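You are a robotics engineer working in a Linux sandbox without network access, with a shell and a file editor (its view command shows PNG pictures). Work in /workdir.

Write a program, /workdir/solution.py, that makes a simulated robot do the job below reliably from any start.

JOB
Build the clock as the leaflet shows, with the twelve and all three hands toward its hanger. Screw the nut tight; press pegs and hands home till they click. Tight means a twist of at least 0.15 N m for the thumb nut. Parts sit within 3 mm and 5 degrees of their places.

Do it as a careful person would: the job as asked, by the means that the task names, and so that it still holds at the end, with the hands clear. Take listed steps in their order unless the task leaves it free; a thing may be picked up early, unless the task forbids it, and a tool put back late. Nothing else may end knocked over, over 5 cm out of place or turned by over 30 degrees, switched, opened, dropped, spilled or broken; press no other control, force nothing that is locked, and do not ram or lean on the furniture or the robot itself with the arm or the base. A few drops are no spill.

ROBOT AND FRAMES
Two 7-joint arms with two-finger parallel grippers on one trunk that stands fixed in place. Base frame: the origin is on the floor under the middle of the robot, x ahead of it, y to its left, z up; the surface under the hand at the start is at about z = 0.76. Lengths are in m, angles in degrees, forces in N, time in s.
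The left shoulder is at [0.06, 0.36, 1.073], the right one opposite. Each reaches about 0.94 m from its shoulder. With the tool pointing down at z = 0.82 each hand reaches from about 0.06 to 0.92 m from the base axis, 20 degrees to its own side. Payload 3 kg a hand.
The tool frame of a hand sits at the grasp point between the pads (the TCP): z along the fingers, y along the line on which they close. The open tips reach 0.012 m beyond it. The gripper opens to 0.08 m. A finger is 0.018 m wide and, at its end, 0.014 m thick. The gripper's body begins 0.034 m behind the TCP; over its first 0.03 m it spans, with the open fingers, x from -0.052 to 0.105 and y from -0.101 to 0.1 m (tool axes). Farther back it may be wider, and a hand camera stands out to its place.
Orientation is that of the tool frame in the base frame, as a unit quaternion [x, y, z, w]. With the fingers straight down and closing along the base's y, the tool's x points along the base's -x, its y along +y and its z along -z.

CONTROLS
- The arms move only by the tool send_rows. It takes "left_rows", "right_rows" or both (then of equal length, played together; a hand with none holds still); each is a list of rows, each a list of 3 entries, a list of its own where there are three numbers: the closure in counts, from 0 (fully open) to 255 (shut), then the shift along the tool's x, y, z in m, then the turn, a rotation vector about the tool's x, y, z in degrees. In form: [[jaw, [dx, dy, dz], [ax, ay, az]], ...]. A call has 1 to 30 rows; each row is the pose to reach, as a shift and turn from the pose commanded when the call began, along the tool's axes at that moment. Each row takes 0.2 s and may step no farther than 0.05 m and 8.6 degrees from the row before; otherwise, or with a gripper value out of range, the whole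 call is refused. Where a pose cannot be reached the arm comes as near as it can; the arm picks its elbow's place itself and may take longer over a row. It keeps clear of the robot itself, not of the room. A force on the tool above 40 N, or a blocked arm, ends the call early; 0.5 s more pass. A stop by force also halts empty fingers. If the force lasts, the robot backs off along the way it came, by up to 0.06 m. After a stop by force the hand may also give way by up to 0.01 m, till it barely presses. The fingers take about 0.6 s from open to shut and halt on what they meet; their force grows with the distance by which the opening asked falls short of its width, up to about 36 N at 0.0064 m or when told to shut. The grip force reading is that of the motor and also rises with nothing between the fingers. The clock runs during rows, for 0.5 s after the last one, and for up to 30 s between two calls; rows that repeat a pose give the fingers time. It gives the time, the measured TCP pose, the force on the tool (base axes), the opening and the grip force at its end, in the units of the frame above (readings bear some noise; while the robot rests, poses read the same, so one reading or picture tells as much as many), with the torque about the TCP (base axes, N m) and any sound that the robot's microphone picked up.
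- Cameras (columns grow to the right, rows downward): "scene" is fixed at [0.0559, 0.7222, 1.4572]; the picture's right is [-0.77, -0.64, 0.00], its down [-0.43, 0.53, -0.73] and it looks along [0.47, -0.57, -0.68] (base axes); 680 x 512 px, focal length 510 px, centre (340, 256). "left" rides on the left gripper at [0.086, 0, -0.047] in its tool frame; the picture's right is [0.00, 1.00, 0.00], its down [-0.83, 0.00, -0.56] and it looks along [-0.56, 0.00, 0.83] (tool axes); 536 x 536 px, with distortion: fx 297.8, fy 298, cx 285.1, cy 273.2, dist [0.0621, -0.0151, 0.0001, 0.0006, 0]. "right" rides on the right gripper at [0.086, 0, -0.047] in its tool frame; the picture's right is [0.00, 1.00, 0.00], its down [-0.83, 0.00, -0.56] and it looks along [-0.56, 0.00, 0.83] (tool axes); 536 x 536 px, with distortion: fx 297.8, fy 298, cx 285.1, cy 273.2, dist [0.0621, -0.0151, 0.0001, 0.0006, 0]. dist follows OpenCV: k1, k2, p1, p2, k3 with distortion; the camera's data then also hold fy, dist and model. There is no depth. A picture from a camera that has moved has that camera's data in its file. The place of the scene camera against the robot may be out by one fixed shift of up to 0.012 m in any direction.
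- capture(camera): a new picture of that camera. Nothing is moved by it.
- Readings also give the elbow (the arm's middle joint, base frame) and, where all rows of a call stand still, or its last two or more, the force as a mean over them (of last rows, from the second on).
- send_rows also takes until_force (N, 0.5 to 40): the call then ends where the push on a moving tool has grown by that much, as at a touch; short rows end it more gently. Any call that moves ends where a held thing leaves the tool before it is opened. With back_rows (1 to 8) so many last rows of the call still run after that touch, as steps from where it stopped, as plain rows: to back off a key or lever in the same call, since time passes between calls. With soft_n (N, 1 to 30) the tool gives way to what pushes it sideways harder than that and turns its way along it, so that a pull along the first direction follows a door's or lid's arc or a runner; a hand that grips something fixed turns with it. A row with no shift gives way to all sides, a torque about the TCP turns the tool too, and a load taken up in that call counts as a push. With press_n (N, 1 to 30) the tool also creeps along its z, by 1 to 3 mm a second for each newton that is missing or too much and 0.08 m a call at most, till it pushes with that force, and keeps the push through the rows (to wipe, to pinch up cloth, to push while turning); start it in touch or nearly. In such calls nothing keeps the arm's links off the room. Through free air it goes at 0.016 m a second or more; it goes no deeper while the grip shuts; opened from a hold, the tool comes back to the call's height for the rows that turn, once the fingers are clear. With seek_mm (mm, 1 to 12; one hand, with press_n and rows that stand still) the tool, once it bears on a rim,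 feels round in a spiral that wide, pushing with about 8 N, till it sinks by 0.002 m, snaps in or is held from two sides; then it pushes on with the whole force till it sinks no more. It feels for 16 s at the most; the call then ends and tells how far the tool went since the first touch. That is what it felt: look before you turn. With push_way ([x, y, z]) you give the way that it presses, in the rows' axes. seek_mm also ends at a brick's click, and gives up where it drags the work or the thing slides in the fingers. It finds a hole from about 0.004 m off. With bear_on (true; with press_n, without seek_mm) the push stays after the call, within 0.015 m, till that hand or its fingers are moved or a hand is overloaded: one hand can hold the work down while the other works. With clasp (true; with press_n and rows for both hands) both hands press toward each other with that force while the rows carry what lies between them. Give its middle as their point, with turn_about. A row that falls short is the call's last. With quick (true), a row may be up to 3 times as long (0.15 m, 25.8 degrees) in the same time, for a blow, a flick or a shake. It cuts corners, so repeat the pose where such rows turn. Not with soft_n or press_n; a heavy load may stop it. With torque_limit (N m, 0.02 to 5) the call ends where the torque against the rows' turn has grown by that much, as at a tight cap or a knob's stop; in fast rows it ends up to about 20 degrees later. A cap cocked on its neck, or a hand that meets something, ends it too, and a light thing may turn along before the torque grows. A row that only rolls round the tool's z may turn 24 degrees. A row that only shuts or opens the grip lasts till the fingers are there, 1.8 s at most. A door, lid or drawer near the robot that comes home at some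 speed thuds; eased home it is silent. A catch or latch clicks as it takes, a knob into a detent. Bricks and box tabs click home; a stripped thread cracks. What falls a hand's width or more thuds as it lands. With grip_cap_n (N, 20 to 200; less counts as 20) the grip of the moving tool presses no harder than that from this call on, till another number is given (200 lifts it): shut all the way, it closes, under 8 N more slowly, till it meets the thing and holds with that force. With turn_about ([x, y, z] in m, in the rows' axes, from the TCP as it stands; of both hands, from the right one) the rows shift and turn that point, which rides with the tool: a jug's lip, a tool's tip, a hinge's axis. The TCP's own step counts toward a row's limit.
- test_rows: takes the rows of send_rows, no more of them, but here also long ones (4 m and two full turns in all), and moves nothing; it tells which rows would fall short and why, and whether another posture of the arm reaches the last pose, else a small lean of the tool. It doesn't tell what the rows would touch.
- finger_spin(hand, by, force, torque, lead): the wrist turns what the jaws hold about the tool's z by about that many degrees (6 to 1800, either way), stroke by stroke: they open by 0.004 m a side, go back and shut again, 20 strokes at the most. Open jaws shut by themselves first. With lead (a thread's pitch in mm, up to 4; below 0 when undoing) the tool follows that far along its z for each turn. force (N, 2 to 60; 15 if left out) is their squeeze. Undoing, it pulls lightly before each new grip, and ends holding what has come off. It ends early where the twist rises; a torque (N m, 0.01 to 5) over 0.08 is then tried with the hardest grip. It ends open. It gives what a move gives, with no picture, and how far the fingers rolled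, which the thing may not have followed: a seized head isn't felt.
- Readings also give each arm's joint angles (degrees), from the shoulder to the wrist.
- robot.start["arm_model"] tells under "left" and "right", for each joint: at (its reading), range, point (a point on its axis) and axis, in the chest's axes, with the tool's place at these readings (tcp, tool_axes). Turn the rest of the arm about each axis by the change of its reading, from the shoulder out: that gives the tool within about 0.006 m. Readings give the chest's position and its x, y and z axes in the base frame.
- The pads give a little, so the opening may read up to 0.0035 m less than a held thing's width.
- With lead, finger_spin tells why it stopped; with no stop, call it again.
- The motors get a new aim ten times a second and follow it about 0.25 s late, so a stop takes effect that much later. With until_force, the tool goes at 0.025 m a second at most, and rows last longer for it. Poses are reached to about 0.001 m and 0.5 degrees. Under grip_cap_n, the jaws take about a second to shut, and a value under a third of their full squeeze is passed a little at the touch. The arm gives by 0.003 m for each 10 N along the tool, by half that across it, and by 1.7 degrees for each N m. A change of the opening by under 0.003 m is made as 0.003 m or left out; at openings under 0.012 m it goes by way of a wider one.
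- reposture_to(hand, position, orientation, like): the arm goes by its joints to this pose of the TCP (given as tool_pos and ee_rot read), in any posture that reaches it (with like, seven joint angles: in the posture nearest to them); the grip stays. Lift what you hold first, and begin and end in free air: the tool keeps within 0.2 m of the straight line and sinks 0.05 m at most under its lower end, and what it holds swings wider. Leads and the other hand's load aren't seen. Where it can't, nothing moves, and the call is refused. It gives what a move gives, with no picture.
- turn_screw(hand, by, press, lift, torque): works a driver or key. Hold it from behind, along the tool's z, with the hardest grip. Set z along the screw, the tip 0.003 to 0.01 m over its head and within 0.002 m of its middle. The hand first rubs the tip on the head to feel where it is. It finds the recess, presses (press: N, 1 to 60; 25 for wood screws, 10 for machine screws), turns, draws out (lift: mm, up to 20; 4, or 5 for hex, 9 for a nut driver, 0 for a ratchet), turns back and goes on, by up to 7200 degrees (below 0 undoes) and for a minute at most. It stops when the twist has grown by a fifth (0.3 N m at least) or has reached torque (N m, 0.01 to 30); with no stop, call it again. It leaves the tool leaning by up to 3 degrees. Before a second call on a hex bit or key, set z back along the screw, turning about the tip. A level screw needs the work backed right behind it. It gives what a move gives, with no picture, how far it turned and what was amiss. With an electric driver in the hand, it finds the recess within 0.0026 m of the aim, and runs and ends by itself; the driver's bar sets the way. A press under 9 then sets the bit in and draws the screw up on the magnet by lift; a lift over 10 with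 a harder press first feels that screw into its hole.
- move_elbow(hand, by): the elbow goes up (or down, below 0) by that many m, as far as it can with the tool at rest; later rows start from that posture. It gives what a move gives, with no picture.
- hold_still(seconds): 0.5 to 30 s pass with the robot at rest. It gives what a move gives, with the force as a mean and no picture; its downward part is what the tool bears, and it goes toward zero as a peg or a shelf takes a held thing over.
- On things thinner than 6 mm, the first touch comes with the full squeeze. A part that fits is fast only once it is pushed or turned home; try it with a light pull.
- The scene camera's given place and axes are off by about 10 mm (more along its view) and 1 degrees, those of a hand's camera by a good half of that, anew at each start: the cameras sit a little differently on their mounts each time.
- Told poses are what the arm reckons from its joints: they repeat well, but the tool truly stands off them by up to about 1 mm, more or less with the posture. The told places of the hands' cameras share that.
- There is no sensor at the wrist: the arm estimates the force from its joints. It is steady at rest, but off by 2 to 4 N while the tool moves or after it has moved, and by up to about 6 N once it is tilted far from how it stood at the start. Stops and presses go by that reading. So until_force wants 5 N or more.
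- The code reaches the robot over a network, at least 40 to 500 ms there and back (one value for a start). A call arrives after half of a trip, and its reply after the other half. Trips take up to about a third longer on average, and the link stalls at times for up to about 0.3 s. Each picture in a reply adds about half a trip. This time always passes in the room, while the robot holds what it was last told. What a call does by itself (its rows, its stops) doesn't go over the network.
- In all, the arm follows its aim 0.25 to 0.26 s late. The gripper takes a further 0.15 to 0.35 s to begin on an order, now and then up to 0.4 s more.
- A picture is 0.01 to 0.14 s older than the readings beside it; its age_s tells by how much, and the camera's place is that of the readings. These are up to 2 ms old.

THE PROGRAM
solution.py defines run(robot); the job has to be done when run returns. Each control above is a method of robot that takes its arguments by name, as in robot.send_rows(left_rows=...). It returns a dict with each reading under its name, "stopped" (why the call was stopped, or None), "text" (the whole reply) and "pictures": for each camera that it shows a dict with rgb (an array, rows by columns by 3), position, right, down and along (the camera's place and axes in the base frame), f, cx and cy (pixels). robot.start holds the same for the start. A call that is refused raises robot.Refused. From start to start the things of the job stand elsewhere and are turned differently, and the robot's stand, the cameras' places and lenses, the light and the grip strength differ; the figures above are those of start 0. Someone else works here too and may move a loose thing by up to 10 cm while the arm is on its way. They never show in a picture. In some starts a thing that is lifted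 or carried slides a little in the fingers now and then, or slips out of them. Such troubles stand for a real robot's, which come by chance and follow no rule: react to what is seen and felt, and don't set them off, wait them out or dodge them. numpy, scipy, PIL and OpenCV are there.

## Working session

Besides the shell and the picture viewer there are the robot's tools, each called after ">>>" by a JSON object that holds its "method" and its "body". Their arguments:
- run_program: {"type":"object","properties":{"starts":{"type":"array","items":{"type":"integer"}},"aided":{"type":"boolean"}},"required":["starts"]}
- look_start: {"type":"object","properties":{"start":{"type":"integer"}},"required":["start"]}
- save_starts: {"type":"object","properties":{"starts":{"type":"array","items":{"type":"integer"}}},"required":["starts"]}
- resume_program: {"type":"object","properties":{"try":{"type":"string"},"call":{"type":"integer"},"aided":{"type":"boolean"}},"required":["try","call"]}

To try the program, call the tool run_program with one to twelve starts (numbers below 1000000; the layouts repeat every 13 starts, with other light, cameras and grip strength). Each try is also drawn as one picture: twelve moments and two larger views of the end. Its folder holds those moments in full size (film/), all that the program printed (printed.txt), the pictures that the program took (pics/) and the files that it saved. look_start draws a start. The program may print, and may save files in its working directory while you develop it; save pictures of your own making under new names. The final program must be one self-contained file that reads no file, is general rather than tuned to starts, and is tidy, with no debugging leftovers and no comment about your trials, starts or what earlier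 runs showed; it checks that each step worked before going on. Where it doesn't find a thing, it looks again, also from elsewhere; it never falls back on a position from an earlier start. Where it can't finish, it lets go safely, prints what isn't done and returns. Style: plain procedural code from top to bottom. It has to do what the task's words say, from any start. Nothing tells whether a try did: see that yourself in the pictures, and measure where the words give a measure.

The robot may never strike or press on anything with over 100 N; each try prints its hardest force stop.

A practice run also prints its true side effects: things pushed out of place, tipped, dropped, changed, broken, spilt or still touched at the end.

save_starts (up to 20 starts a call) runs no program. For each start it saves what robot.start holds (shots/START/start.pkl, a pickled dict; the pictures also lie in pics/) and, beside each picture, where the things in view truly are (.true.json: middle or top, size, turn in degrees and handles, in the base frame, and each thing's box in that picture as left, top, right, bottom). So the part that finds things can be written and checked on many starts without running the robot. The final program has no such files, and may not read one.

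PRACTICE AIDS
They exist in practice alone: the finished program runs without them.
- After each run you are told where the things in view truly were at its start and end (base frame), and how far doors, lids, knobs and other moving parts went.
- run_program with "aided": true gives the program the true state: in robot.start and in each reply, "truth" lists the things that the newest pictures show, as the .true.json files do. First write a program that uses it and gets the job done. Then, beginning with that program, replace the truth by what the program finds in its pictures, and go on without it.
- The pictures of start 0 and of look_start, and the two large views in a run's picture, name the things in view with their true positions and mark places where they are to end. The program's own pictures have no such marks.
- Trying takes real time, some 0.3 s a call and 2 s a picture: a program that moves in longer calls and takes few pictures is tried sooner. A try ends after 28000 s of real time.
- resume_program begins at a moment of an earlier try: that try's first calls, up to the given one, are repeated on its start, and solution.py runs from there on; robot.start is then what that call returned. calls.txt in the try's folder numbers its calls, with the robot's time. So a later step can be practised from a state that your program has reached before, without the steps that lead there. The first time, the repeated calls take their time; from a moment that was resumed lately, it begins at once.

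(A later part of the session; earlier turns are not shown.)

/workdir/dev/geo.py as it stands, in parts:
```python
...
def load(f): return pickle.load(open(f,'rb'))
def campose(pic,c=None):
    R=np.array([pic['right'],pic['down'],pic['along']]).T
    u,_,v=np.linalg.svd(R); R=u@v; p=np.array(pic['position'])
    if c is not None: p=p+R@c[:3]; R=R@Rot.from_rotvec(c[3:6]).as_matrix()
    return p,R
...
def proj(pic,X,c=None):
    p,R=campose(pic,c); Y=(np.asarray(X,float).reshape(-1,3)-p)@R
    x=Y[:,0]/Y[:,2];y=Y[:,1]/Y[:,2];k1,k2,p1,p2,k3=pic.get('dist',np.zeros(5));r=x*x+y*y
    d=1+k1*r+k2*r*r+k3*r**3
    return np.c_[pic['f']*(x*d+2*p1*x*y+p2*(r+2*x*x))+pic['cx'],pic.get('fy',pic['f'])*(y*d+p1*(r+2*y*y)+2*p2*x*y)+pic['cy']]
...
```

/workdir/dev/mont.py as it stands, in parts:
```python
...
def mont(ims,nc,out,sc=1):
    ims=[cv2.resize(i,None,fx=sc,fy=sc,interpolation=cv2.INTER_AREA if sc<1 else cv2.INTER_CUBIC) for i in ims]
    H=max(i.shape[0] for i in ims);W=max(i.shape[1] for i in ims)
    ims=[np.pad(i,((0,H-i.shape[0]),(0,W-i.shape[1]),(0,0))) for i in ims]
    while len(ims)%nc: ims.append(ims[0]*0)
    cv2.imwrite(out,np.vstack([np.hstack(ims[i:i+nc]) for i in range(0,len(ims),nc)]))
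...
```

```bash
cd /workdir; cat > /tmp/c2.py <<'EOF'
import sys; sys.path.insert(0,'dev')
from geo import *; from mont import mont
Ws={0:(.495,-.27),2:(.645,-.32),4:(.495,-.37),10:(.595,-.32),12:(.545,-.37)}
rows=[]
for f,s in (('runs/004_start12/R2.pkl',12),('runs/004_start1/R2.pkl',1),('runs/014_start13/p1b.pkl',0),('runs/020_start13/b0.pkl',0)):
    W=np.array(Ws.get(s,(.645,-.27))+(0,)); p=load(f)
    L=np.log(cv2.GaussianBlur(p['rgb'].astype(np.float32),(0,0),0.7)+8)
    q=proj(p,[W+[x,y,.769] for x in np.arange(-.2,-.09,.01) for y in np.arange(.05,.25,.02)]).round().astype(int); q=q[((q>=0)&(q<536)).all(1)]
    m=np.median(L[q[:,1],q[:,0]],0); L=L-m; u=L[...,0]-L[...,1]; v=L[...,1]-L[...,2]
    g=lambda a,lo,hi: cv2.cvtColor((np.clip((a-lo)/(hi-lo),0,1)*255).astype(np.uint8),cv2.COLOR_GRAY2BGR)
    rows+=[p['rgb'][...,::-1].copy(),g(v,0,1),g(u,0,1),g(-L[...,1],0,1.5)]
mont(rows,4,'/tmp/a.png',.75)
EOF
python /tmp/c2.py
```

```text
(no output)
```

View /tmp/a.png

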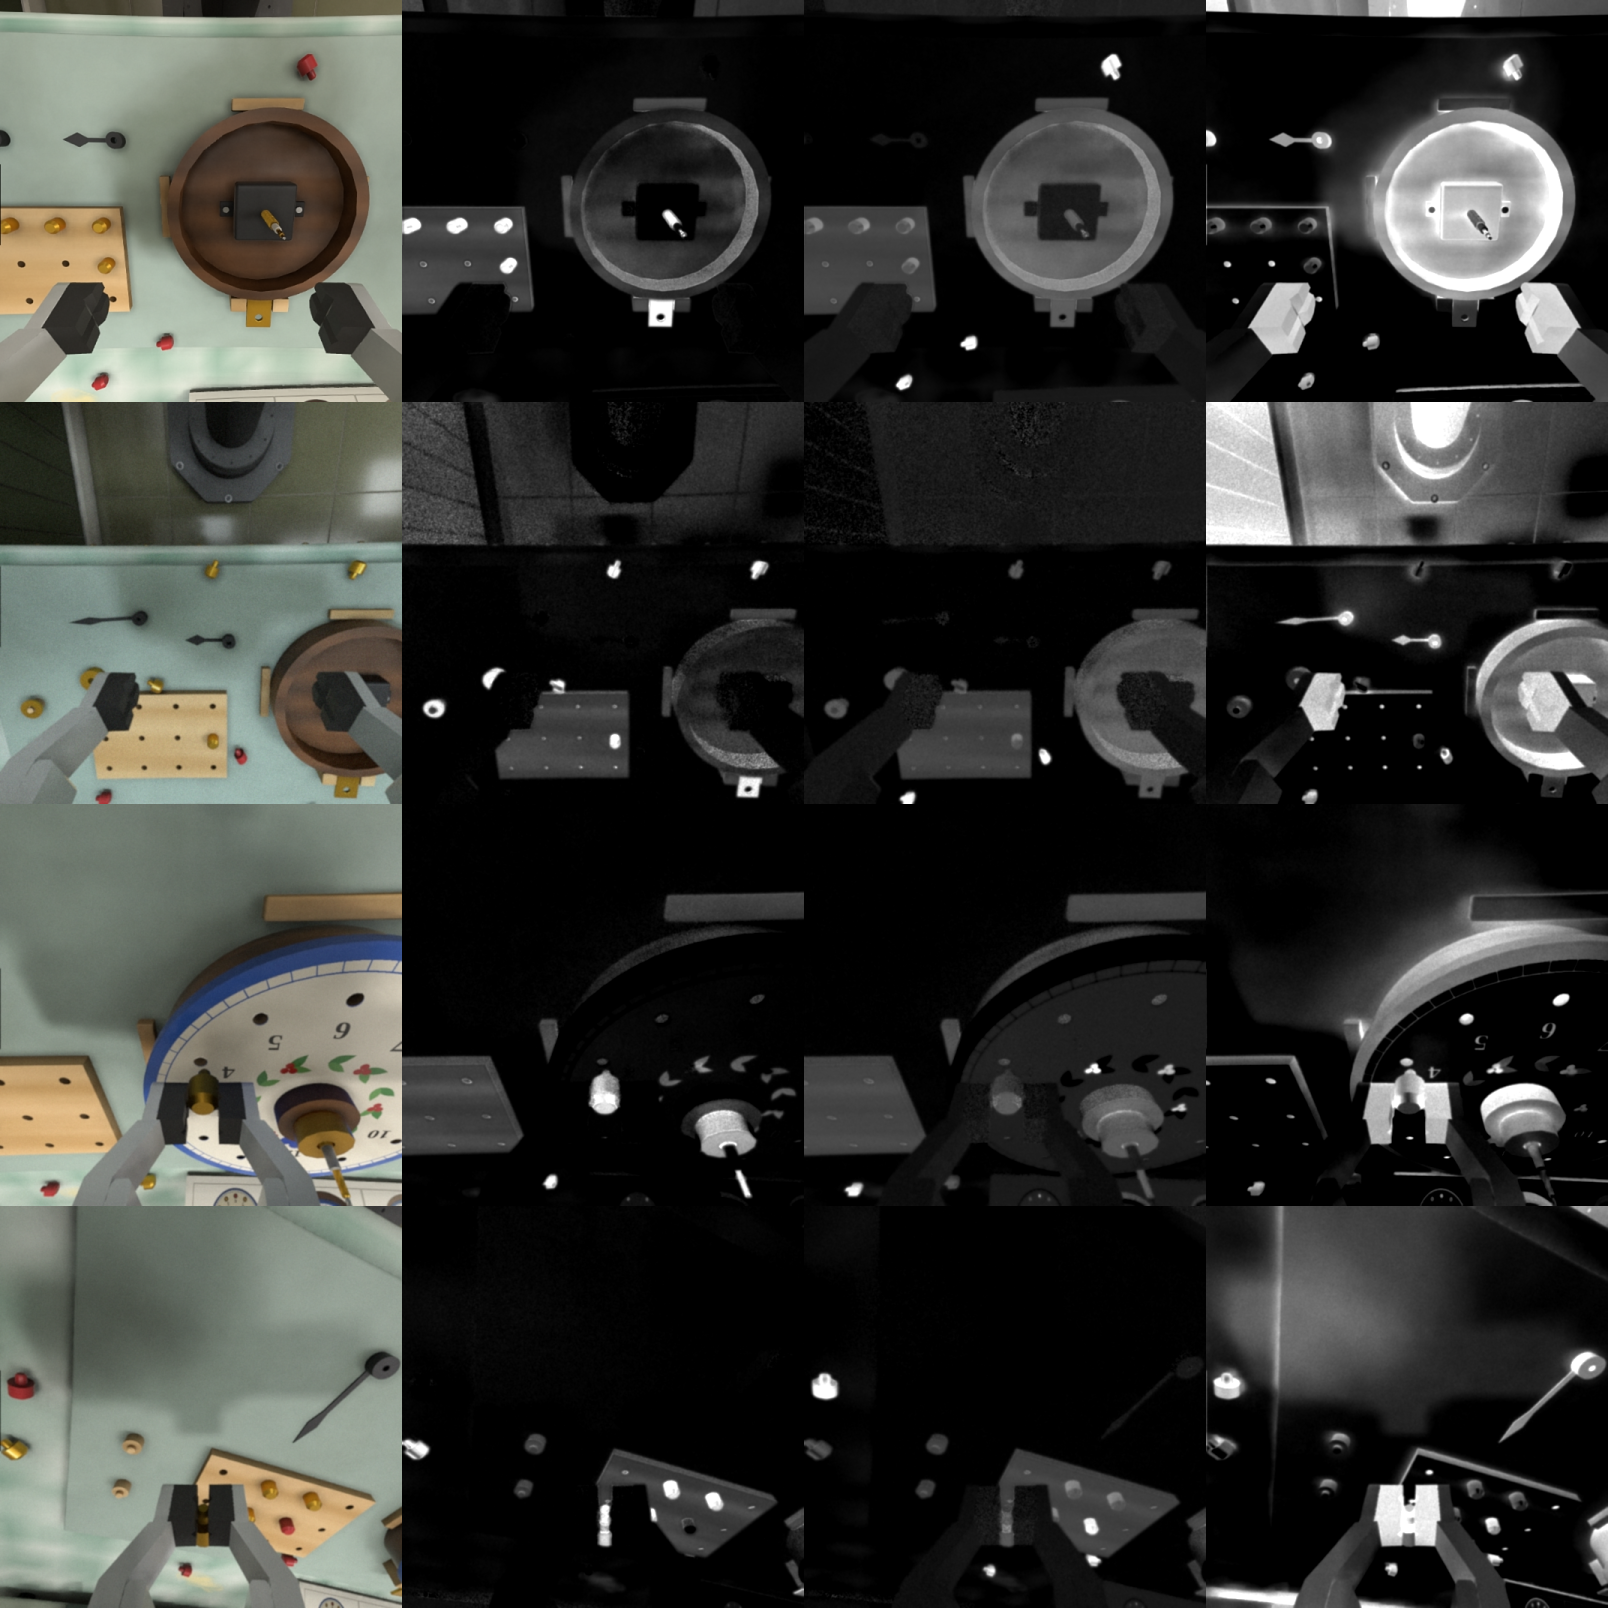

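```bash
cd /workdir; cat > /tmp/c3.py <<'EOF'
import sys,glob; sys.path.insert(0,'dev')
from geo import *
np.set_printoptions(precision=2,suppress=True,linewidth=170)
for pat in ('runs/003_start0/right_tray*.pkl','runs/003_start0/left_tray*.pkl','runs/020_start13/[a-g]0.pkl'):
    for f in sorted(glob.glob(pat)):
        p=load(f); c,A=campose(p); Rc=p['R'].T@A; ang=np.degrees(np.arctan2(-Rc[0,2],Rc[2,2]))
        a=np.radians(34.25); N=np.array([[0,1,0],[-np.cos(a),0,-np.sin(a)],[-np.sin(a),0,np.cos(a)]]).T; R=A@N.T
        d=c-p['tcp']-R@[.086,0,-.047]
        q=proj(p,[[x,y,.769] for x in np.arange(.29,.58,.01) for y in np.arange(-.3,.0,.01)]).round().astype(int); q=q[((q>=0)&(q<370)).all(1)]
        l=np.log(p['rgb'][q[:,1],q[:,0]]+1.); l=l[np.abs(l[:,0]-l[:,1]+.1)<.12]; m=np.median(np.c_[l[:,0]-l[:,1],l[:,1]-l[:,2],l[:,1]],0) if len(l) else 0
        print(f[-15:-4],p['tcp'],round(ang,2),'base',d*1000,'tool',R.T@d*1000,m)
EOF
python /tmp/c3.py; cat dev/cal1.py
```

```text
right_tray0 [ 0.51 -0.12  0.96] 34.16 base [-0.27 -0.77 -2.1 ] tool [-0.82 -0.77  1.95] [-0.1   0.08  5.15]
right_tray1 [ 0.45 -0.13  0.9 ] 34.09 base [-0.33 -0.29 -2.53] tool [ 0.32 -0.29  2.53] [-0.1   0.08  5.07]
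right_tray2 [ 0.5  -0.12  0.85] 34.1 base [-0.23 -0.91 -2.35] tool [-0.19 -0.91  2.35] [-0.1   0.1   5.01]
right_tray3 [ 0.48 -0.13  0.9 ] 34.17 base [-0.6  -0.6  -1.78] tool [-0.38 -0.85  1.74] [-0.1   0.1   5.01]
right_tray4 [ 0.5  -0.1   0.91] 34.17 base [-0.58 -0.47 -1.86] tool [-0.29  0.08  1.98] [-0.1   0.08  5.12]
right_tray5 [ 0.47 -0.13  0.87] 34.1 base [-0.39  0.04 -1.42] tool [0.24 0.31 1.42] [-0.1   0.08  5.18]
right_tray6 [ 0.48 -0.11  0.9 ] 34.17 base [-0.7   0.3  -1.02] tool [-0.63  0.71  0.86] [-0.09  0.07  5.2 ]
right_tray7 [ 0.47 -0.11  0.9 ] 34.25 base [-0.56 -0.52 -1.22] tool [-0.44  0.76  1.14] [-0.09  0.07  5.32]
right_tray8 [ 0.48 -0.12  0.86] 34.35 base [-0.43  0.45 -1.19] tool [-0.45  0.43  1.19] [-0.09  0.08  5.18]
right_tray9 [ 0.52 -0.11  0.87] 34.14 base [-0.08  0.62 -2.18] tool [-1.36  0.6   1.71] [-0.1   0.09  5.12]
/left_tray0 [ 0.51 -0.13  0.95] 34.2 base [-0.22 -0.14  1.34] tool [ 0.86 -0.13 -1.05] [-0.13  0.06  4.88]
/left_tray1 [ 0.45 -0.13  0.9 ] 34.14 base [-0.49 -0.15  1.11] tool [ 0.49 -0.15 -1.11] [-0.13  0.06  5.03]
/left_tray2 [ 0.49 -0.12  0.85] 33.99 base [-0.01  0.49  0.6 ] tool [ 0.12  0.5  -0.59] [-0.14  0.07  4.9 ]
/left_tray3 [ 0.48 -0.12  0.9 ] 34.15 base [-0.13 -0.08  1.21] tool [ 0.46  0.03 -1.12] [-0.13  0.06  4.91]
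/left_tray4 [ 0.5  -0.15  0.91] 34.2 base [-0.62 -0.03  1.35] tool [ 1.04 -0.46 -0.95] [-0.13  0.07  4.88]
/left_tray5 [ 0.47 -0.12  0.87] 34.23 base [-0.61 -0.15  1.58] tool [ 0.32 -0.53 -1.58] [-0.13  0.07  4.95]
/left_tray6 [ 0.48 -0.14  0.9 ] 34.28 base [-0.75 -0.54  1.3 ] tool [-0.07 -0.75 -1.4 ] [-0.13  0.06  5.  ]
/left_tray7 [ 0.47 -0.14  0.9 ] 34.31 base [-1.05 -0.47  1.37] tool [-0.54 -0.41 -1.66] [-0.12  0.06  5.03]
/left_tray8 [ 0.48 -0.13  0.86] 34.21 base [-0.58 -0.1   1.33] tool [-0.1  -0.59 -1.32] [-0.13  0.07  4.87]
/left_tray9 [ 0.52 -0.14  0.87] 34.13 base [-0.12 -0.08  0.92] tool [ 0.6  -0.12 -0.7 ] [-0.14  0.07  4.93]
_start13/a0 [ 0.38 -0.23  0.8 ] 34.35 base [ 1.05  0.14 -1.16] tool [-1.03 -0.25  1.16] [-0.08  0.1   4.56]
_start13/b0 [ 0.38 -0.23  0.86] 34.36 base [ 0.95  0.3  -1.14] tool [-0.99 -0.06  1.14] [-0.08  0.09  4.93]
_start13/c0 [ 0.48 -0.12  0.9 ] 34.12 base [ 0.42 -0.61  0.57] tool [-0.83  0.42  0.02] [-0.1   0.09  4.81]
_start13/d0 [ 0.48 -0.16  0.87] 34.27 base [ 0.74 -0.82 -1.56] tool [ 1.68 -0.74  0.53] [-0.07  0.08  5.1 ]
_start13/e0 [ 0.48 -0.14  0.88] 34.27 base [0.41 0.11 1.34] tool [-0.86  0.41 -1.03] [-0.1   0.1   4.84]
_start13/f0 [ 0.48 -0.1   0.92] 34.17 base [ 0.5  -0.17  0.75] tool [-0.64  0.5  -0.41] [-0.1   0.09  4.79]
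_start13/g0 [0.49 0.1  0.84] 34.18 base [ 0.52 -0.31  0.92] tool [-0.31  0.52 -0.92] 0
import sys; sys.path.insert(0,'/workdir/dev')
from geo import *
D='/workdir/runs/003_start0/'
holes=np.array([[0.48+0.044*i,-0.125+0.044*(j-1.5),0.779] for i in (-1,0,1) for j in range(4)])
full=[1,2,5,6]
for h in ('left','right'):
    pics=[load(D+f'{h}_tray{i}.pkl') for i in range(10)]
    c=np.zeros(6); P=holes.copy()
    p,R=campose(pics[0]); print(pics[0]['R'].T@(p-pics[0]['tcp']), (pics[0]['R'].T@R).round(4))
    for it in range(3):
        obs=[]
        for k,pic in enumerate(pics):
            for j,X in enumerate(P):
                if j in full: continue
                uv=proj(pic,X,c)[0]
                if not(12<uv[0]<524 and 12<uv[1]<375): continue
                half=0.012 if it==0 else 0.006
                im,g=ortho(pic,X[0],X[1],X[2],half,0.0002,c)
                gr=im[...,0].astype(float); bg=np.median(gr); lo=gr.min()
                m=(gr<bg*0.6).astype(np.uint8)
                n,lab,st,ce=cv2.connectedComponentsWithStats(m)
                best=[i for i in range(1,n) if 400<st[i,4]<1400 and abs(st[i,2]-st[i,3])<10]
                if len(best)!=1: continue
                i=best[0]; Q=np.array([X[0]+g[0]+ce[i][1]*.0002,X[1]+g[0]+ce[i][0]*.0002,X[2]])
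                obs.append((k,j,proj(pic,Q,c)[0],2*np.sqrt(st[i,4]/np.pi)*.2))
        def res(x):
            PP=P.copy(); PP[[j for j in range(12) if j not in full]]=x[6:].reshape(-1,3)
            return np.concatenate([proj(pics[k],PP[j],x[:6])[0]-uv for k,j,uv,_ in obs])
        x0=np.r_[c,P[[j for j in range(12) if j not in full]].ravel()]
        r=least_squares(res,x0,loss='soft_l1',x_scale=0.001)
        c=r.x[:6]; P[[j for j in range(12) if j not in full]]=r.x[6:].reshape(-1,3)
        print(h,len(obs),'rms',np.sqrt(np.mean(r.fun**2)).round(3),(c[:3]*1000).round(2),np.degrees(c[3:]).round(3),'dia',np.median([o[3] for o in obs]))
    print((P*1000).round(1))
    for k in range(10): print(k,np.mean([r.fun[2*i:2*i+2] for i,o in enumerate(obs) if o[0]==k],0).round(2),end=' ')
    np.save(f'/tmp/c_{h}.npy',c)
```

```bash
cd /workdir; ls; ls dev runs shots; cat dev/lib1.py
```

```text
dev
pics
runs
shots
solution.py
start0
dev:
cal1.py
cal2.py
e1.py
e10.py
e11.py
e12.py
e13.py
e14.py
e15.py
e16.py
e17.py
e18.py
e2.py
e3.py
e4.py
e5.py
e6.py
e7.py
e8.py
e9.py
geo.py
kin.py
lib0.py
lib1.py
mont.py

runs:
002_start0
003_start0
004_start1
004_start10
004_start11
004_start12
004_start2
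004_start3
004_start4
004_start5
004_start6
004_start7
004_start8
004_start9
005_start0
006_start0
007_start0
008_start0
008_start3
008_start5
009_start0
010_start0
011_start0
012_start13
013_start13
014_start13
015_start13
016_start13
017_start13
018_start13
019_start13
020_start13

shots:
0
1
10
11
12
2
3
4
5
6
7
8
9
import numpy as np, cv2, pickle, time
from scipy.spatial.transform import Rotation as Rot
DOWN=np.diag([-1.,1.,-1.])
S={}
def Rz(a): return Rot.from_euler('z',a,degrees=True).as_matrix()
def Ry(a): return Rot.from_euler('y',a,degrees=True).as_matrix()
def Rx(a): return Rot.from_euler('x',a,degrees=True).as_matrix()
def ori(a): return Rz(a[0])@DOWN@Ry(a[1])@Rx(a[2])
def note(r): S['r']={**S['r'],**r}; return r
def pose(h):
    r=S['r']; return np.array(r[h+'_tool_pos']),Rot.from_quat(r[h+'_ee_rot']).as_matrix()
def angles(R,near):
    y,p,r=Rot.from_matrix(R@DOWN).as_euler('ZYX',degrees=True)
    return np.array([near+(y-near+180)%360-180,p,-r])
def sync(h,near=None):
    p,R=pose(h); S[h]['p']=p; S[h]['a']=angles(R,S[h]['a'][0] if near is None else near)
def init(robot,jaws=(0,0),yaws=(0,0)):
    S['robot']=robot; S['r']=robot.start
    for h,j,y in zip(('left','right'),jaws,yaws): S[h]={'jaw':j}; sync(h,y)
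def cnt(gap): return int(round(255*(1-gap/0.08)))
def move(h,p,a=None,jaw=None,step=0.04,astep=8,n=0,**kw):
    A=S[h]
    if jaw is not None: A['jaw']=jaw
    p=np.array(p,float); a=A.get('want',A['a']) if a is None else np.array((list(a)+[0,0])[:3],float)
    A['want']=a
    N=int(max(1,n,np.ceil(np.linalg.norm(p-A['p'])/step),np.ceil(np.linalg.norm(a-A['a'])/astep)))
    path=[(A['p']+(p-A['p'])*k/N,A['a']+(a-A['a'])*k/N) for k in range(1,N+1)]
    for i in range(0,N,20):
        R0=ori(A['a']); part=path[i:i+20]
        rows=[[A['jaw'],(R0.T@(q-A['p'])).tolist(),Rot.from_matrix(R0.T@ori(b)).as_rotvec(degrees=True).tolist()] for q,b in part]
        r=note(S['robot'].send_rows(**{h+'_rows':rows},**kw))
        A['p'],A['a']=part[-1]
        if r['stopped'] or 'press_n' in kw: sync(h); break
        q,R=pose(h); g=1 if np.linalg.norm(q-A['p'])>0.002 else 0.5
        A['p']=A['p']+g*(q-A['p']); A['a']=A['a']+0.5*(angles(R,A['a'][0])-A['a'])
    return r
def grip(h,jaw,**kw):
    S[h]['jaw']=jaw; return note(S['robot'].send_rows(**{h+'_rows':[[jaw,[0,0,0],[0,0,0]]]},**kw))
def push(h,n=3,**kw):
    r=note(S['robot'].send_rows(**{h+'_rows':[[S[h]['jaw'],[0,0,0],[0,0,0]]]*n},**kw)); sync(h); sh(h,str(kw)); return r
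def still(t=0.5): return note(S['robot'].hold_still(seconds=t))
def err(h):
    p,R=pose(h); return ((p-S[h]['p'])*1000).round(1),Rot.from_matrix(R@ori(S[h]['a']).T).as_rotvec(degrees=True).round(2)
def snd(r): return [l[:170] for l in r['text'].split('\n') if not any(l.startswith(k) for k in ('left','right','chest','time','stops so'))]
def sh(h,tag=''):
    r=S['r']; print(tag,r['time'],r[h+'_tool_pos'],'F',r[h+'_force'],'gap',r[h+'_finger_gap'],snd(r))
def snap(h,name=None):
    r=note(S['robot'].capture(camera=h)); pic=dict(r['pictures'][h])
    if h!='scene': pic['tcp'],pic['R']=pose(h); pic['gap']=S['r'][h+'_finger_gap']; pic['cmd']=(S[h]['p'],S[h]['a'])
    pic['truth']=r.get('truth')
    if name: pickle.dump(pic,open(name+'.pkl','wb')); cv2.imwrite(name+'.png',pic['rgb'][...,::-1])
    return pic
def look_at(h,target,dist,a,**kw):
    R=ori((list(a)+[0,0])[:3]); cam=np.array(target)-R@np.array([-0.562,0,0.827])*dist
    return move(h,cam-R@np.array([0.086,0,-0.047]),a,**kw)
def tr(*names,cam='right',zmin=0,q=False):
    r=note(S['robot'].capture(camera=cam)); o=[(t['name'],t['centre'],t['yaw'],t['tilt']) for t in r['truth'] if any(n in t['name'] for n in names) and t['centre'][2]>zmin and 'yaw' in t]
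    if not q: print(o)
    return o
def up(p,z): return np.array([p[0],p[1],z])
def fk(h,q):
    m=S['model'][h]; CH=np.array(S['r']['chest position']); R=np.eye(3); t=np.zeros(3); P=[];A=[]
    for p,w,at,a in zip(m['point'],m['axis'],m['at'],q):
        p=R@p+t; w=R@w; w=w/np.linalg.norm(w); P.append(p+CH); A.append(w)
        Q=Rot.from_rotvec(w*np.radians(a-at)).as_matrix(); R=Q@R; t=Q@(t-p)+p
    return R@m['tcp']+t+CH,R@np.array(m['tool_axes']).T,np.array(P),np.array(A)
def ik(h,p,R,q,q3=0):
    q=np.array(q,float); q[2]=q3; f=[0,1,3,4,5,6]
    for i in range(60):
        t,Q,P,A=fk(h,q); e=np.r_[p-t,0.3*Rot.from_matrix(R@Q.T).as_rotvec()]
        if np.abs(e).max()<1e-5: break
        J=np.r_[np.cross(A,t-P).T,0.3*A.T][:,f]
        d=np.degrees(np.linalg.solve(J.T@J+1e-4*np.eye(6),J.T@e)); q[f]+=d*min(1,15/np.abs(d).max())
    return q
def track(h,p,a,q3=0):
    s=np.array(S['model'][h]['point'][0]); az=np.degrees(np.arctan2(p[1]-s[1],p[0]-s[0])); g=1 if h=='right' else -1
    q=[g*az,20,0,130,0,30,g*(az-a[0])]
    for k in np.linspace(0,1,8): q=ik(h,p,ori([a[0],a[1]*k,a[2]*k]),q,q3*k)
    return q
def go(h,p,a,q3=0):
    a=np.array((list(a)+[0,0])[:3],float); p=np.array(p,float); q=track(h,p,a,q3); t0=S['r']['time']; w=time.time()
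    q0=np.array(S['r'][h+'_joint angles']); zs=[fk(h,q0+(q-q0)*k)[0] for k in np.linspace(0,1,9)]
    r=note(S['robot'].reposture_to(hand=h,position=p.tolist(),orientation=Rot.from_matrix(ori(a)).as_quat().tolist(),like=q.tolist()))
    S[h].update(p=p,a=a,want=a); print('go',h,round(r['time']-t0,1),round(time.time()-w,1),*err(h),q.round(),r[h+'_joint angles'],'minz',min(z[2] for z in zs).round(3),snd(r))
    if r['stopped']: raise SystemExit
```

```bash
cd /workdir; cat dev/geo.py dev/cal1.py dev/mont.py; cat dev/e18.py
```

```text
import numpy as np,cv2,pickle
from scipy.spatial.transform import Rotation as Rot
from scipy.optimize import least_squares
def load(f): return pickle.load(open(f,'rb'))
def campose(pic,c=None):
    R=np.array([pic['right'],pic['down'],pic['along']]).T
    u,_,v=np.linalg.svd(R); R=u@v; p=np.array(pic['position'])
    if c is not None: p=p+R@c[:3]; R=R@Rot.from_rotvec(c[3:6]).as_matrix()
    return p,R
def K(pic): return np.array([[pic['f'],0,pic['cx']],[0,pic.get('fy',pic['f']),pic['cy']],[0,0,1]])
def proj(pic,X,c=None):
    p,R=campose(pic,c); Y=(np.asarray(X,float).reshape(-1,3)-p)@R
    x=Y[:,0]/Y[:,2];y=Y[:,1]/Y[:,2];k1,k2,p1,p2,k3=pic.get('dist',np.zeros(5));r=x*x+y*y
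    d=1+k1*r+k2*r*r+k3*r**3
    return np.c_[pic['f']*(x*d+2*p1*x*y+p2*(r+2*x*x))+pic['cx'],pic.get('fy',pic['f'])*(y*d+p1*(r+2*y*y)+2*p2*x*y)+pic['cy']]
def rays(pic,uv,c=None):
    p,R=campose(pic,c); n=cv2.undistortPoints(np.asarray(uv,float).reshape(-1,1,2),K(pic),np.array(pic.get('dist',np.zeros(5)))).reshape(-1,2)
    return p,np.c_[n,np.ones(len(n))]@R.T
def onz(pic,uv,z,c=None):
    p,d=rays(pic,uv,c); return p+d*((z-p[2])/d[:,2])[:,None]
def ortho(pic,cx,cy,z,half,res,c=None):
    n=int(2*half/res); g=(np.arange(n)-(n-1)/2)*res
    X,Y=np.meshgrid(cx+g,cy+g,indexing='ij')
    uv=proj(pic,np.c_[X.ravel(),Y.ravel(),np.full(n*n,z)],c).reshape(n,n,2).astype(np.float32)
    return cv2.remap(pic['rgb'],uv[...,0],uv[...,1],cv2.INTER_CUBIC),g
def plane(pic,O,U,V,w,h,res,c=None):
    a=(np.arange(int(w/res))-int(w/res)/2+.5)*res; b=(np.arange(int(h/res))-int(h/res)/2+.5)*res
    A,B=np.meshgrid(a,b); X=np.array(O)+A[...,None]*np.array(U)+B[...,None]*np.array(V)
    uv=proj(pic,X.reshape(-1,3),c).reshape(*A.shape,2).astype(np.float32)
    return cv2.remap(pic['rgb'],uv[...,0],uv[...,1],cv2.INTER_CUBIC)[...,::-1].copy()
def ruler(im,res,u0=0,v0=0,step=5,sv=1):
    h,w=im.shape[:2]
    for k in range(-400,2000):
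        v=int(round(h/2-.5+sv*(k-v0)*.001/res))
        if 0<=v<h:
            cv2.line(im,(0,v),(14 if k%step==0 else 6,v),(255,0,255),1)
            if k%step==0: cv2.putText(im,str(k),(16,v+4),0,.4,(255,0,255),1)
        u=int(round(w/2-.5+(k-u0)*.001/res))
        if 0<=u<w:
            cv2.line(im,(u,0),(u,14 if k%step==0 else 6),(255,0,255),1)
            if k%step==0: cv2.putText(im,str(k),(u-8,26),0,.35,(255,0,255),1)
    return im
def tri(obs,c):
    A=np.zeros((3,3));b=np.zeros(3)
    for pic,uv in obs:
        p,d=rays(pic,[uv],c);d=d[0]/np.linalg.norm(d[0]);M=np.eye(3)-np.outer(d,d);A+=M;b+=M@p
    return np.linalg.solve(A,b)
import sys; sys.path.insert(0,'/workdir/dev')
from geo import *
D='/workdir/runs/003_start0/'
holes=np.array([[0.48+0.044*i,-0.125+0.044*(j-1.5),0.779] for i in (-1,0,1) for j in range(4)])
full=[1,2,5,6]
for h in ('left','right'):
    pics=[load(D+f'{h}_tray{i}.pkl') for i in range(10)]
    c=np.zeros(6); P=holes.copy()
    p,R=campose(pics[0]); print(pics[0]['R'].T@(p-pics[0]['tcp']), (pics[0]['R'].T@R).round(4))
    for it in range(3):
        obs=[]
        for k,pic in enumerate(pics):
            for j,X in enumerate(P):
                if j in full: continue
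                uv=proj(pic,X,c)[0]
                if not(12<uv[0]<524 and 12<uv[1]<375): continue
                half=0.012 if it==0 else 0.006
                im,g=ortho(pic,X[0],X[1],X[2],half,0.0002,c)
                gr=im[...,0].astype(float); bg=np.median(gr); lo=gr.min()
                m=(gr<bg*0.6).astype(np.uint8)
                n,lab,st,ce=cv2.connectedComponentsWithStats(m)
                best=[i for i in range(1,n) if 400<st[i,4]<1400 and abs(st[i,2]-st[i,3])<10]
                if len(best)!=1: continue
                i=best[0]; Q=np.array([X[0]+g[0]+ce[i][1]*.0002,X[1]+g[0]+ce[i][0]*.0002,X[2]])
                obs.append((k,j,proj(pic,Q,c)[0],2*np.sqrt(st[i,4]/np.pi)*.2))
        def res(x):
            PP=P.copy(); PP[[j for j in range(12) if j not in full]]=x[6:].reshape(-1,3)
            return np.concatenate([proj(pics[k],PP[j],x[:6])[0]-uv for k,j,uv,_ in obs])
        x0=np.r_[c,P[[j for j in range(12) if j not in full]].ravel()]
        r=least_squares(res,x0,loss='soft_l1',x_scale=0.001)
        c=r.x[:6]; P[[j for j in range(12) if j not in full]]=r.x[6:].reshape(-1,3)
        print(h,len(obs),'rms',np.sqrt(np.mean(r.fun**2)).round(3),(c[:3]*1000).round(2),np.degrees(c[3:]).round(3),'dia',np.median([o[3] for o in obs]))
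    print((P*1000).round(1))
    for k in range(10): print(k,np.mean([r.fun[2*i:2*i+2] for i,o in enumerate(obs) if o[0]==k],0).round(2),end=' ')
    np.save(f'/tmp/c_{h}.npy',c)
import sys,cv2,numpy as np
def mont(ims,nc,out,sc=1):
    ims=[cv2.resize(i,None,fx=sc,fy=sc,interpolation=cv2.INTER_AREA if sc<1 else cv2.INTER_CUBIC) for i in ims]
    H=max(i.shape[0] for i in ims);W=max(i.shape[1] for i in ims)
    ims=[np.pad(i,((0,H-i.shape[0]),(0,W-i.shape[1]),(0,0))) for i in ims]
    while len(ims)%nc: ims.append(ims[0]*0)
    cv2.imwrite(out,np.vstack([np.hstack(ims[i:i+nc]) for i in range(0,len(ims),nc)]))
if __name__=='__main__':
    ims=[]
    for f in sys.argv[4:]:
        im=cv2.imread(f); cv2.putText(im,f.split('/')[-1][:-4],(5,20),0,0.7,(255,0,255),2); ims.append(im)
    mont(ims,int(sys.argv[2]),sys.argv[1],float(sys.argv[3]))
def run(robot):
    init(robot,(cnt(.06),cnt(.028))); S['model']=pickle.load(open('/workdir/shots/0/start.pkl','rb'))['arm_model'] if 'arm_model' not in robot.start else robot.start['arm_model']
    SH=np.array([0.4228,0.1005,0])
    g,r='right','left'
    for k,(P,d,z0,hole) in enumerate([([0.388,-0.224],201,0.769,0),([0.654,-0.159],171,0.760,90)]):
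        u=np.array([np.cos(np.radians(d)),np.sin(np.radians(d)),0]); T=up(P,0)+0.0125*u; yaw=(d+180+100)%360-100
        go(g,up(T,0.87),[yaw]); grip(g,cnt(0.014)); move(g,up(T,0.80)); snap(g,f'a{k}'); move(g,up(T,z0+0.0135),until_force=8); grip(g,255); sh(g,'grip')
        if S['r'][g+'_finger_gap']<0.003: return
        move(g,up(T,0.86)); snap(g,f'b{k}')
        H=np.array([0.48,-0.16,0.865])
        go(g,H,[90,-45],-20)
        Rg=ori([90,-45,0]); Q=H+Rg@[-0.025,0,0.0065]; ax=Rg[:,0]
        go(r,Q-ax*0.09,[-90,-45],-20); move(r,Q-ax*0.03,jaw=cnt(0.028)); snap(r,f'c{k}'); snap(g,f'd{k}')
        if move(r,Q,step=0.01,until_force=8)['stopped']: sh(r); return
        sh(r,'at'); print(*err(r),S['r'][r+'_joint angles']); snap(r,f'e{k}'); snap('scene',f's{k}')
        grip(r,255); sh(r,'took'); sh(g); grip(g,cnt(0.02)); sh(r); move(r,Q-ax*0.06); snap(r,f'f{k}'); tr('peg',cam=r,zmin=0.8)
        go(g,[0.5,-0.3,0.92],[0])
        Q=SH+0.072*np.array([np.cos(np.radians(hole)),-np.sin(np.radians(hole)),0])
        go(r,up(Q,0.90),[-90 if hole==0 else 0,0]); move(r,up(Q,0.835)); sh(r); tr('peg',cam=r,zmin=0.8); snap(r,f'g{k}')
        move(r,up(Q,0.818),step=0.002,until_force=5); sh(r,'touch'); push(r,press_n=14,seek_mm=3)
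        grip(r,cnt(0.028)); move(r,up(Q,0.90)); tr('peg',cam=r,zmin=0.8); go(r,[0.45,0.3,0.95],[0])
```

```bash
cd /workdir; python dev/mont.py /tmp/m.png 3 1 start0/pics/000_scene.png start0/pics/000_left.png start0/pics/000_right.png; ls runs/004_start1 runs/002_start0 runs/005_start0 runs/014_start13 runs/016_start13 runs/017_start13 runs/018_start13 runs/020_start13 runs/012_start13 shots/1 shots/1/pics; python - <<'E'
import pickle
s=pickle.load(open('shots/1/start.pkl','rb'))
print(s.keys())
print(s['pictures']['left'].keys())
print(s['arm_model'])
E
```

```text
runs/002_start0:
calls.txt
case_1.pkl
case_1.png
case_top.pkl
case_top.png
dial_1.pkl
dial_1.png
dial_top.pkl
dial_top.png
film
film.png
leaf.pkl
leaf.png
pics
printed.txt
r_hands.pkl
r_hands.png
r_top.pkl
r_top.png
r_tray.pkl
r_tray.png
r_wash.pkl
r_wash.png
sec.pkl
sec.png
solution.py

runs/004_start1:
L.pkl
L.png
R.pkl
R.png
R2.pkl
R2.png
calls.txt
film
film.png
pics
printed.txt
solution.py

runs/005_start0:
calls.txt
d0.pkl
d0.png
d1.pkl
d1.png
d2.pkl
d2.png
d3.pkl
d3.png
d5.pkl
d5.png
film
film.png
pics
printed.txt
solution.py
w0.pkl
w0.png
w1.pkl
w1.png
w2.pkl
w2.png
w3.pkl
w3.png
w4.pkl
w4.png
w6.pkl
w6.png

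runs/012_start13:
calls.txt
film
film.png
n2.pkl
n2.png
n3.pkl
n3.png
n4.pkl
n4.png
pics
printed.txt
solution.py

runs/014_start13:
calls.txt
film
film.png
p0a.pkl
p0a.png
p0b.pkl
p0b.png
p0c.pkl
p0c.png
p1a.pkl
p1a.png
p1b.pkl
p1b.png
p1c.pkl
p1c.png
p2a.pkl
p2a.png
p2b.pkl
p2b.png
p2c.pkl
p2c.png
pics
printed.txt
solution.py

runs/016_start13:
calls.txt
film
film.png
g0.pkl
g0.png
h0.pkl
h0.png
h1.pkl
h1.png
h2.pkl
h2.png
h3.pkl
h3.png
h4.pkl
h4.png
m0.pkl
m0.png
m1.pkl
m1.png
m2.pkl
m2.png
m3.pkl
m3.png
m4.pkl
m4.png
pics
printed.txt
solution.py

runs/017_start13:
calls.txt
film
film.png
h1.pkl
h1.png
h3.pkl
h3.png
h4.pkl
h4.png
h5.pkl
h5.png
m1.pkl
m1.png
m3.pkl
m3.png
m4.pkl
m4.png
m5.pkl
m5.png
pics
printed.txt
solution.py

runs/018_start13:
calls.txt
film
film.png
peg0.pkl
peg0.png
peg1.pkl
peg1.png
pics
printed.txt
solution.py

runs/020_start13:
a0.pkl
a0.png
a1.pkl
a1.png
b0.pkl
b0.png
c0.pkl
c0.png
calls.txt
d0.pkl
d0.png
e0.pkl
e0.png
f0.pkl
f0.png
film
film.png
g0.pkl
g0.png
pics
printed.txt
s0.pkl
s0.png
solution.py

shots/1:
pics
start.pkl

shots/1/pics:
000_left.json
000_left.png
000_left.true.json
000_right.json
000_right.png
000_right.true.json
000_scene.json
000_scene.png
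000_scene.true.json
dict_keys(['stopped', 'text', 'time', 'left_tool_pos', 'left_ee_rot', 'left_force', 'left_ft_torque', 'left_finger_gap', 'left_grasp_force', 'left_joint angles', 'left_elbow', 'right_tool_pos', 'right_ee_rot', 'right_force', 'right_ft_torque', 'right_finger_gap', 'right_grasp_force', 'right_joint angles', 'right_elbow', 'chest position', 'chest axes', 'pictures', 'arm_model'])
dict_keys(['position', 'right', 'down', 'along', 'f', 'cx', 'cy', 'fy', 'dist', 'model', 'age_s', 'rgb'])
{'left': {'at': [16.24, -7.46, 4.86, 129.32, 0.73, 58.17, 20.63], 'range': [[-164.0, 164.0], [-99.0, 99.0], [-164.0, 164.0], [6.0, 174.0], [-164.0, 164.0], [-33.0, 179.0], [-209.0, 119.0]], 'point': [[0.06, 0.36, 0.0], [0.06, 0.36, 0.0], [0.0206, 0.3715, 0.3133], [0.0969, 0.342, 0.324], [0.4424, 0.2105, 0.1912], [0.4424, 0.2105, 0.1912], [0.5246, 0.1795, 0.0841]], 'axis': [[0.0, 0.0, -1.0], [0.2797, 0.9601, 0.0], [0.1246, -0.0363, -0.9915], [0.3593, 0.9332, 0.011], [-0.7945, 0.2996, 0.5282], [0.353, 0.9356, 0.0001], [0.0009, -0.0004, 1.0]], 'slides': [False, False, False, False, False, False, False], 'tcp': [0.5246, 0.1796, -0.0159], 'tool_axes': [[-1.0, 0.0006, 0.0009], [0.0007, 1.0, 0.0004], [-0.0009, 0.0004, -1.0]]}, 'right': {'at': [6.15, -8.46, 5.3, 130.55, 0.93, 57.89, 10.9], 'range': [[-164.0, 164.0], [-99.0, 99.0], [-164.0, 164.0], [6.0, 174.0], [-164.0, 164.0], [-33.0, 179.0], [-209.0, 119.0]], 'point': [[0.06, -0.36, 0.0], [0.06, -0.36, 0.0], [0.0138, -0.365, 0.3126], [0.0938, -0.3487, 0.3246], [0.4559, -0.2776, 0.1903], [0.4559, -0.2776, 0.1903], [0.5423, -0.261, 0.0833]], 'axis': [[0.0, 0.0, 1.0], [-0.1071, 0.9942, 0.0], [-0.1462, -0.0158, 0.9891], [-0.1974, 0.9802, -0.0136], [0.8316, 0.1601, -0.5318], [-0.189, 0.982, 0.0001], [-0.0003, 0.0001, -1.0]], 'slides':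 [False, False, False, False, False, False, False], 'tcp': [0.5423, -0.261, -0.0167], 'tool_axes': [[-1.0, 0.0002, 0.0003], [0.0002, 1.0, 0.0001], [-0.0003, 0.0001, -1.0]]}}
```

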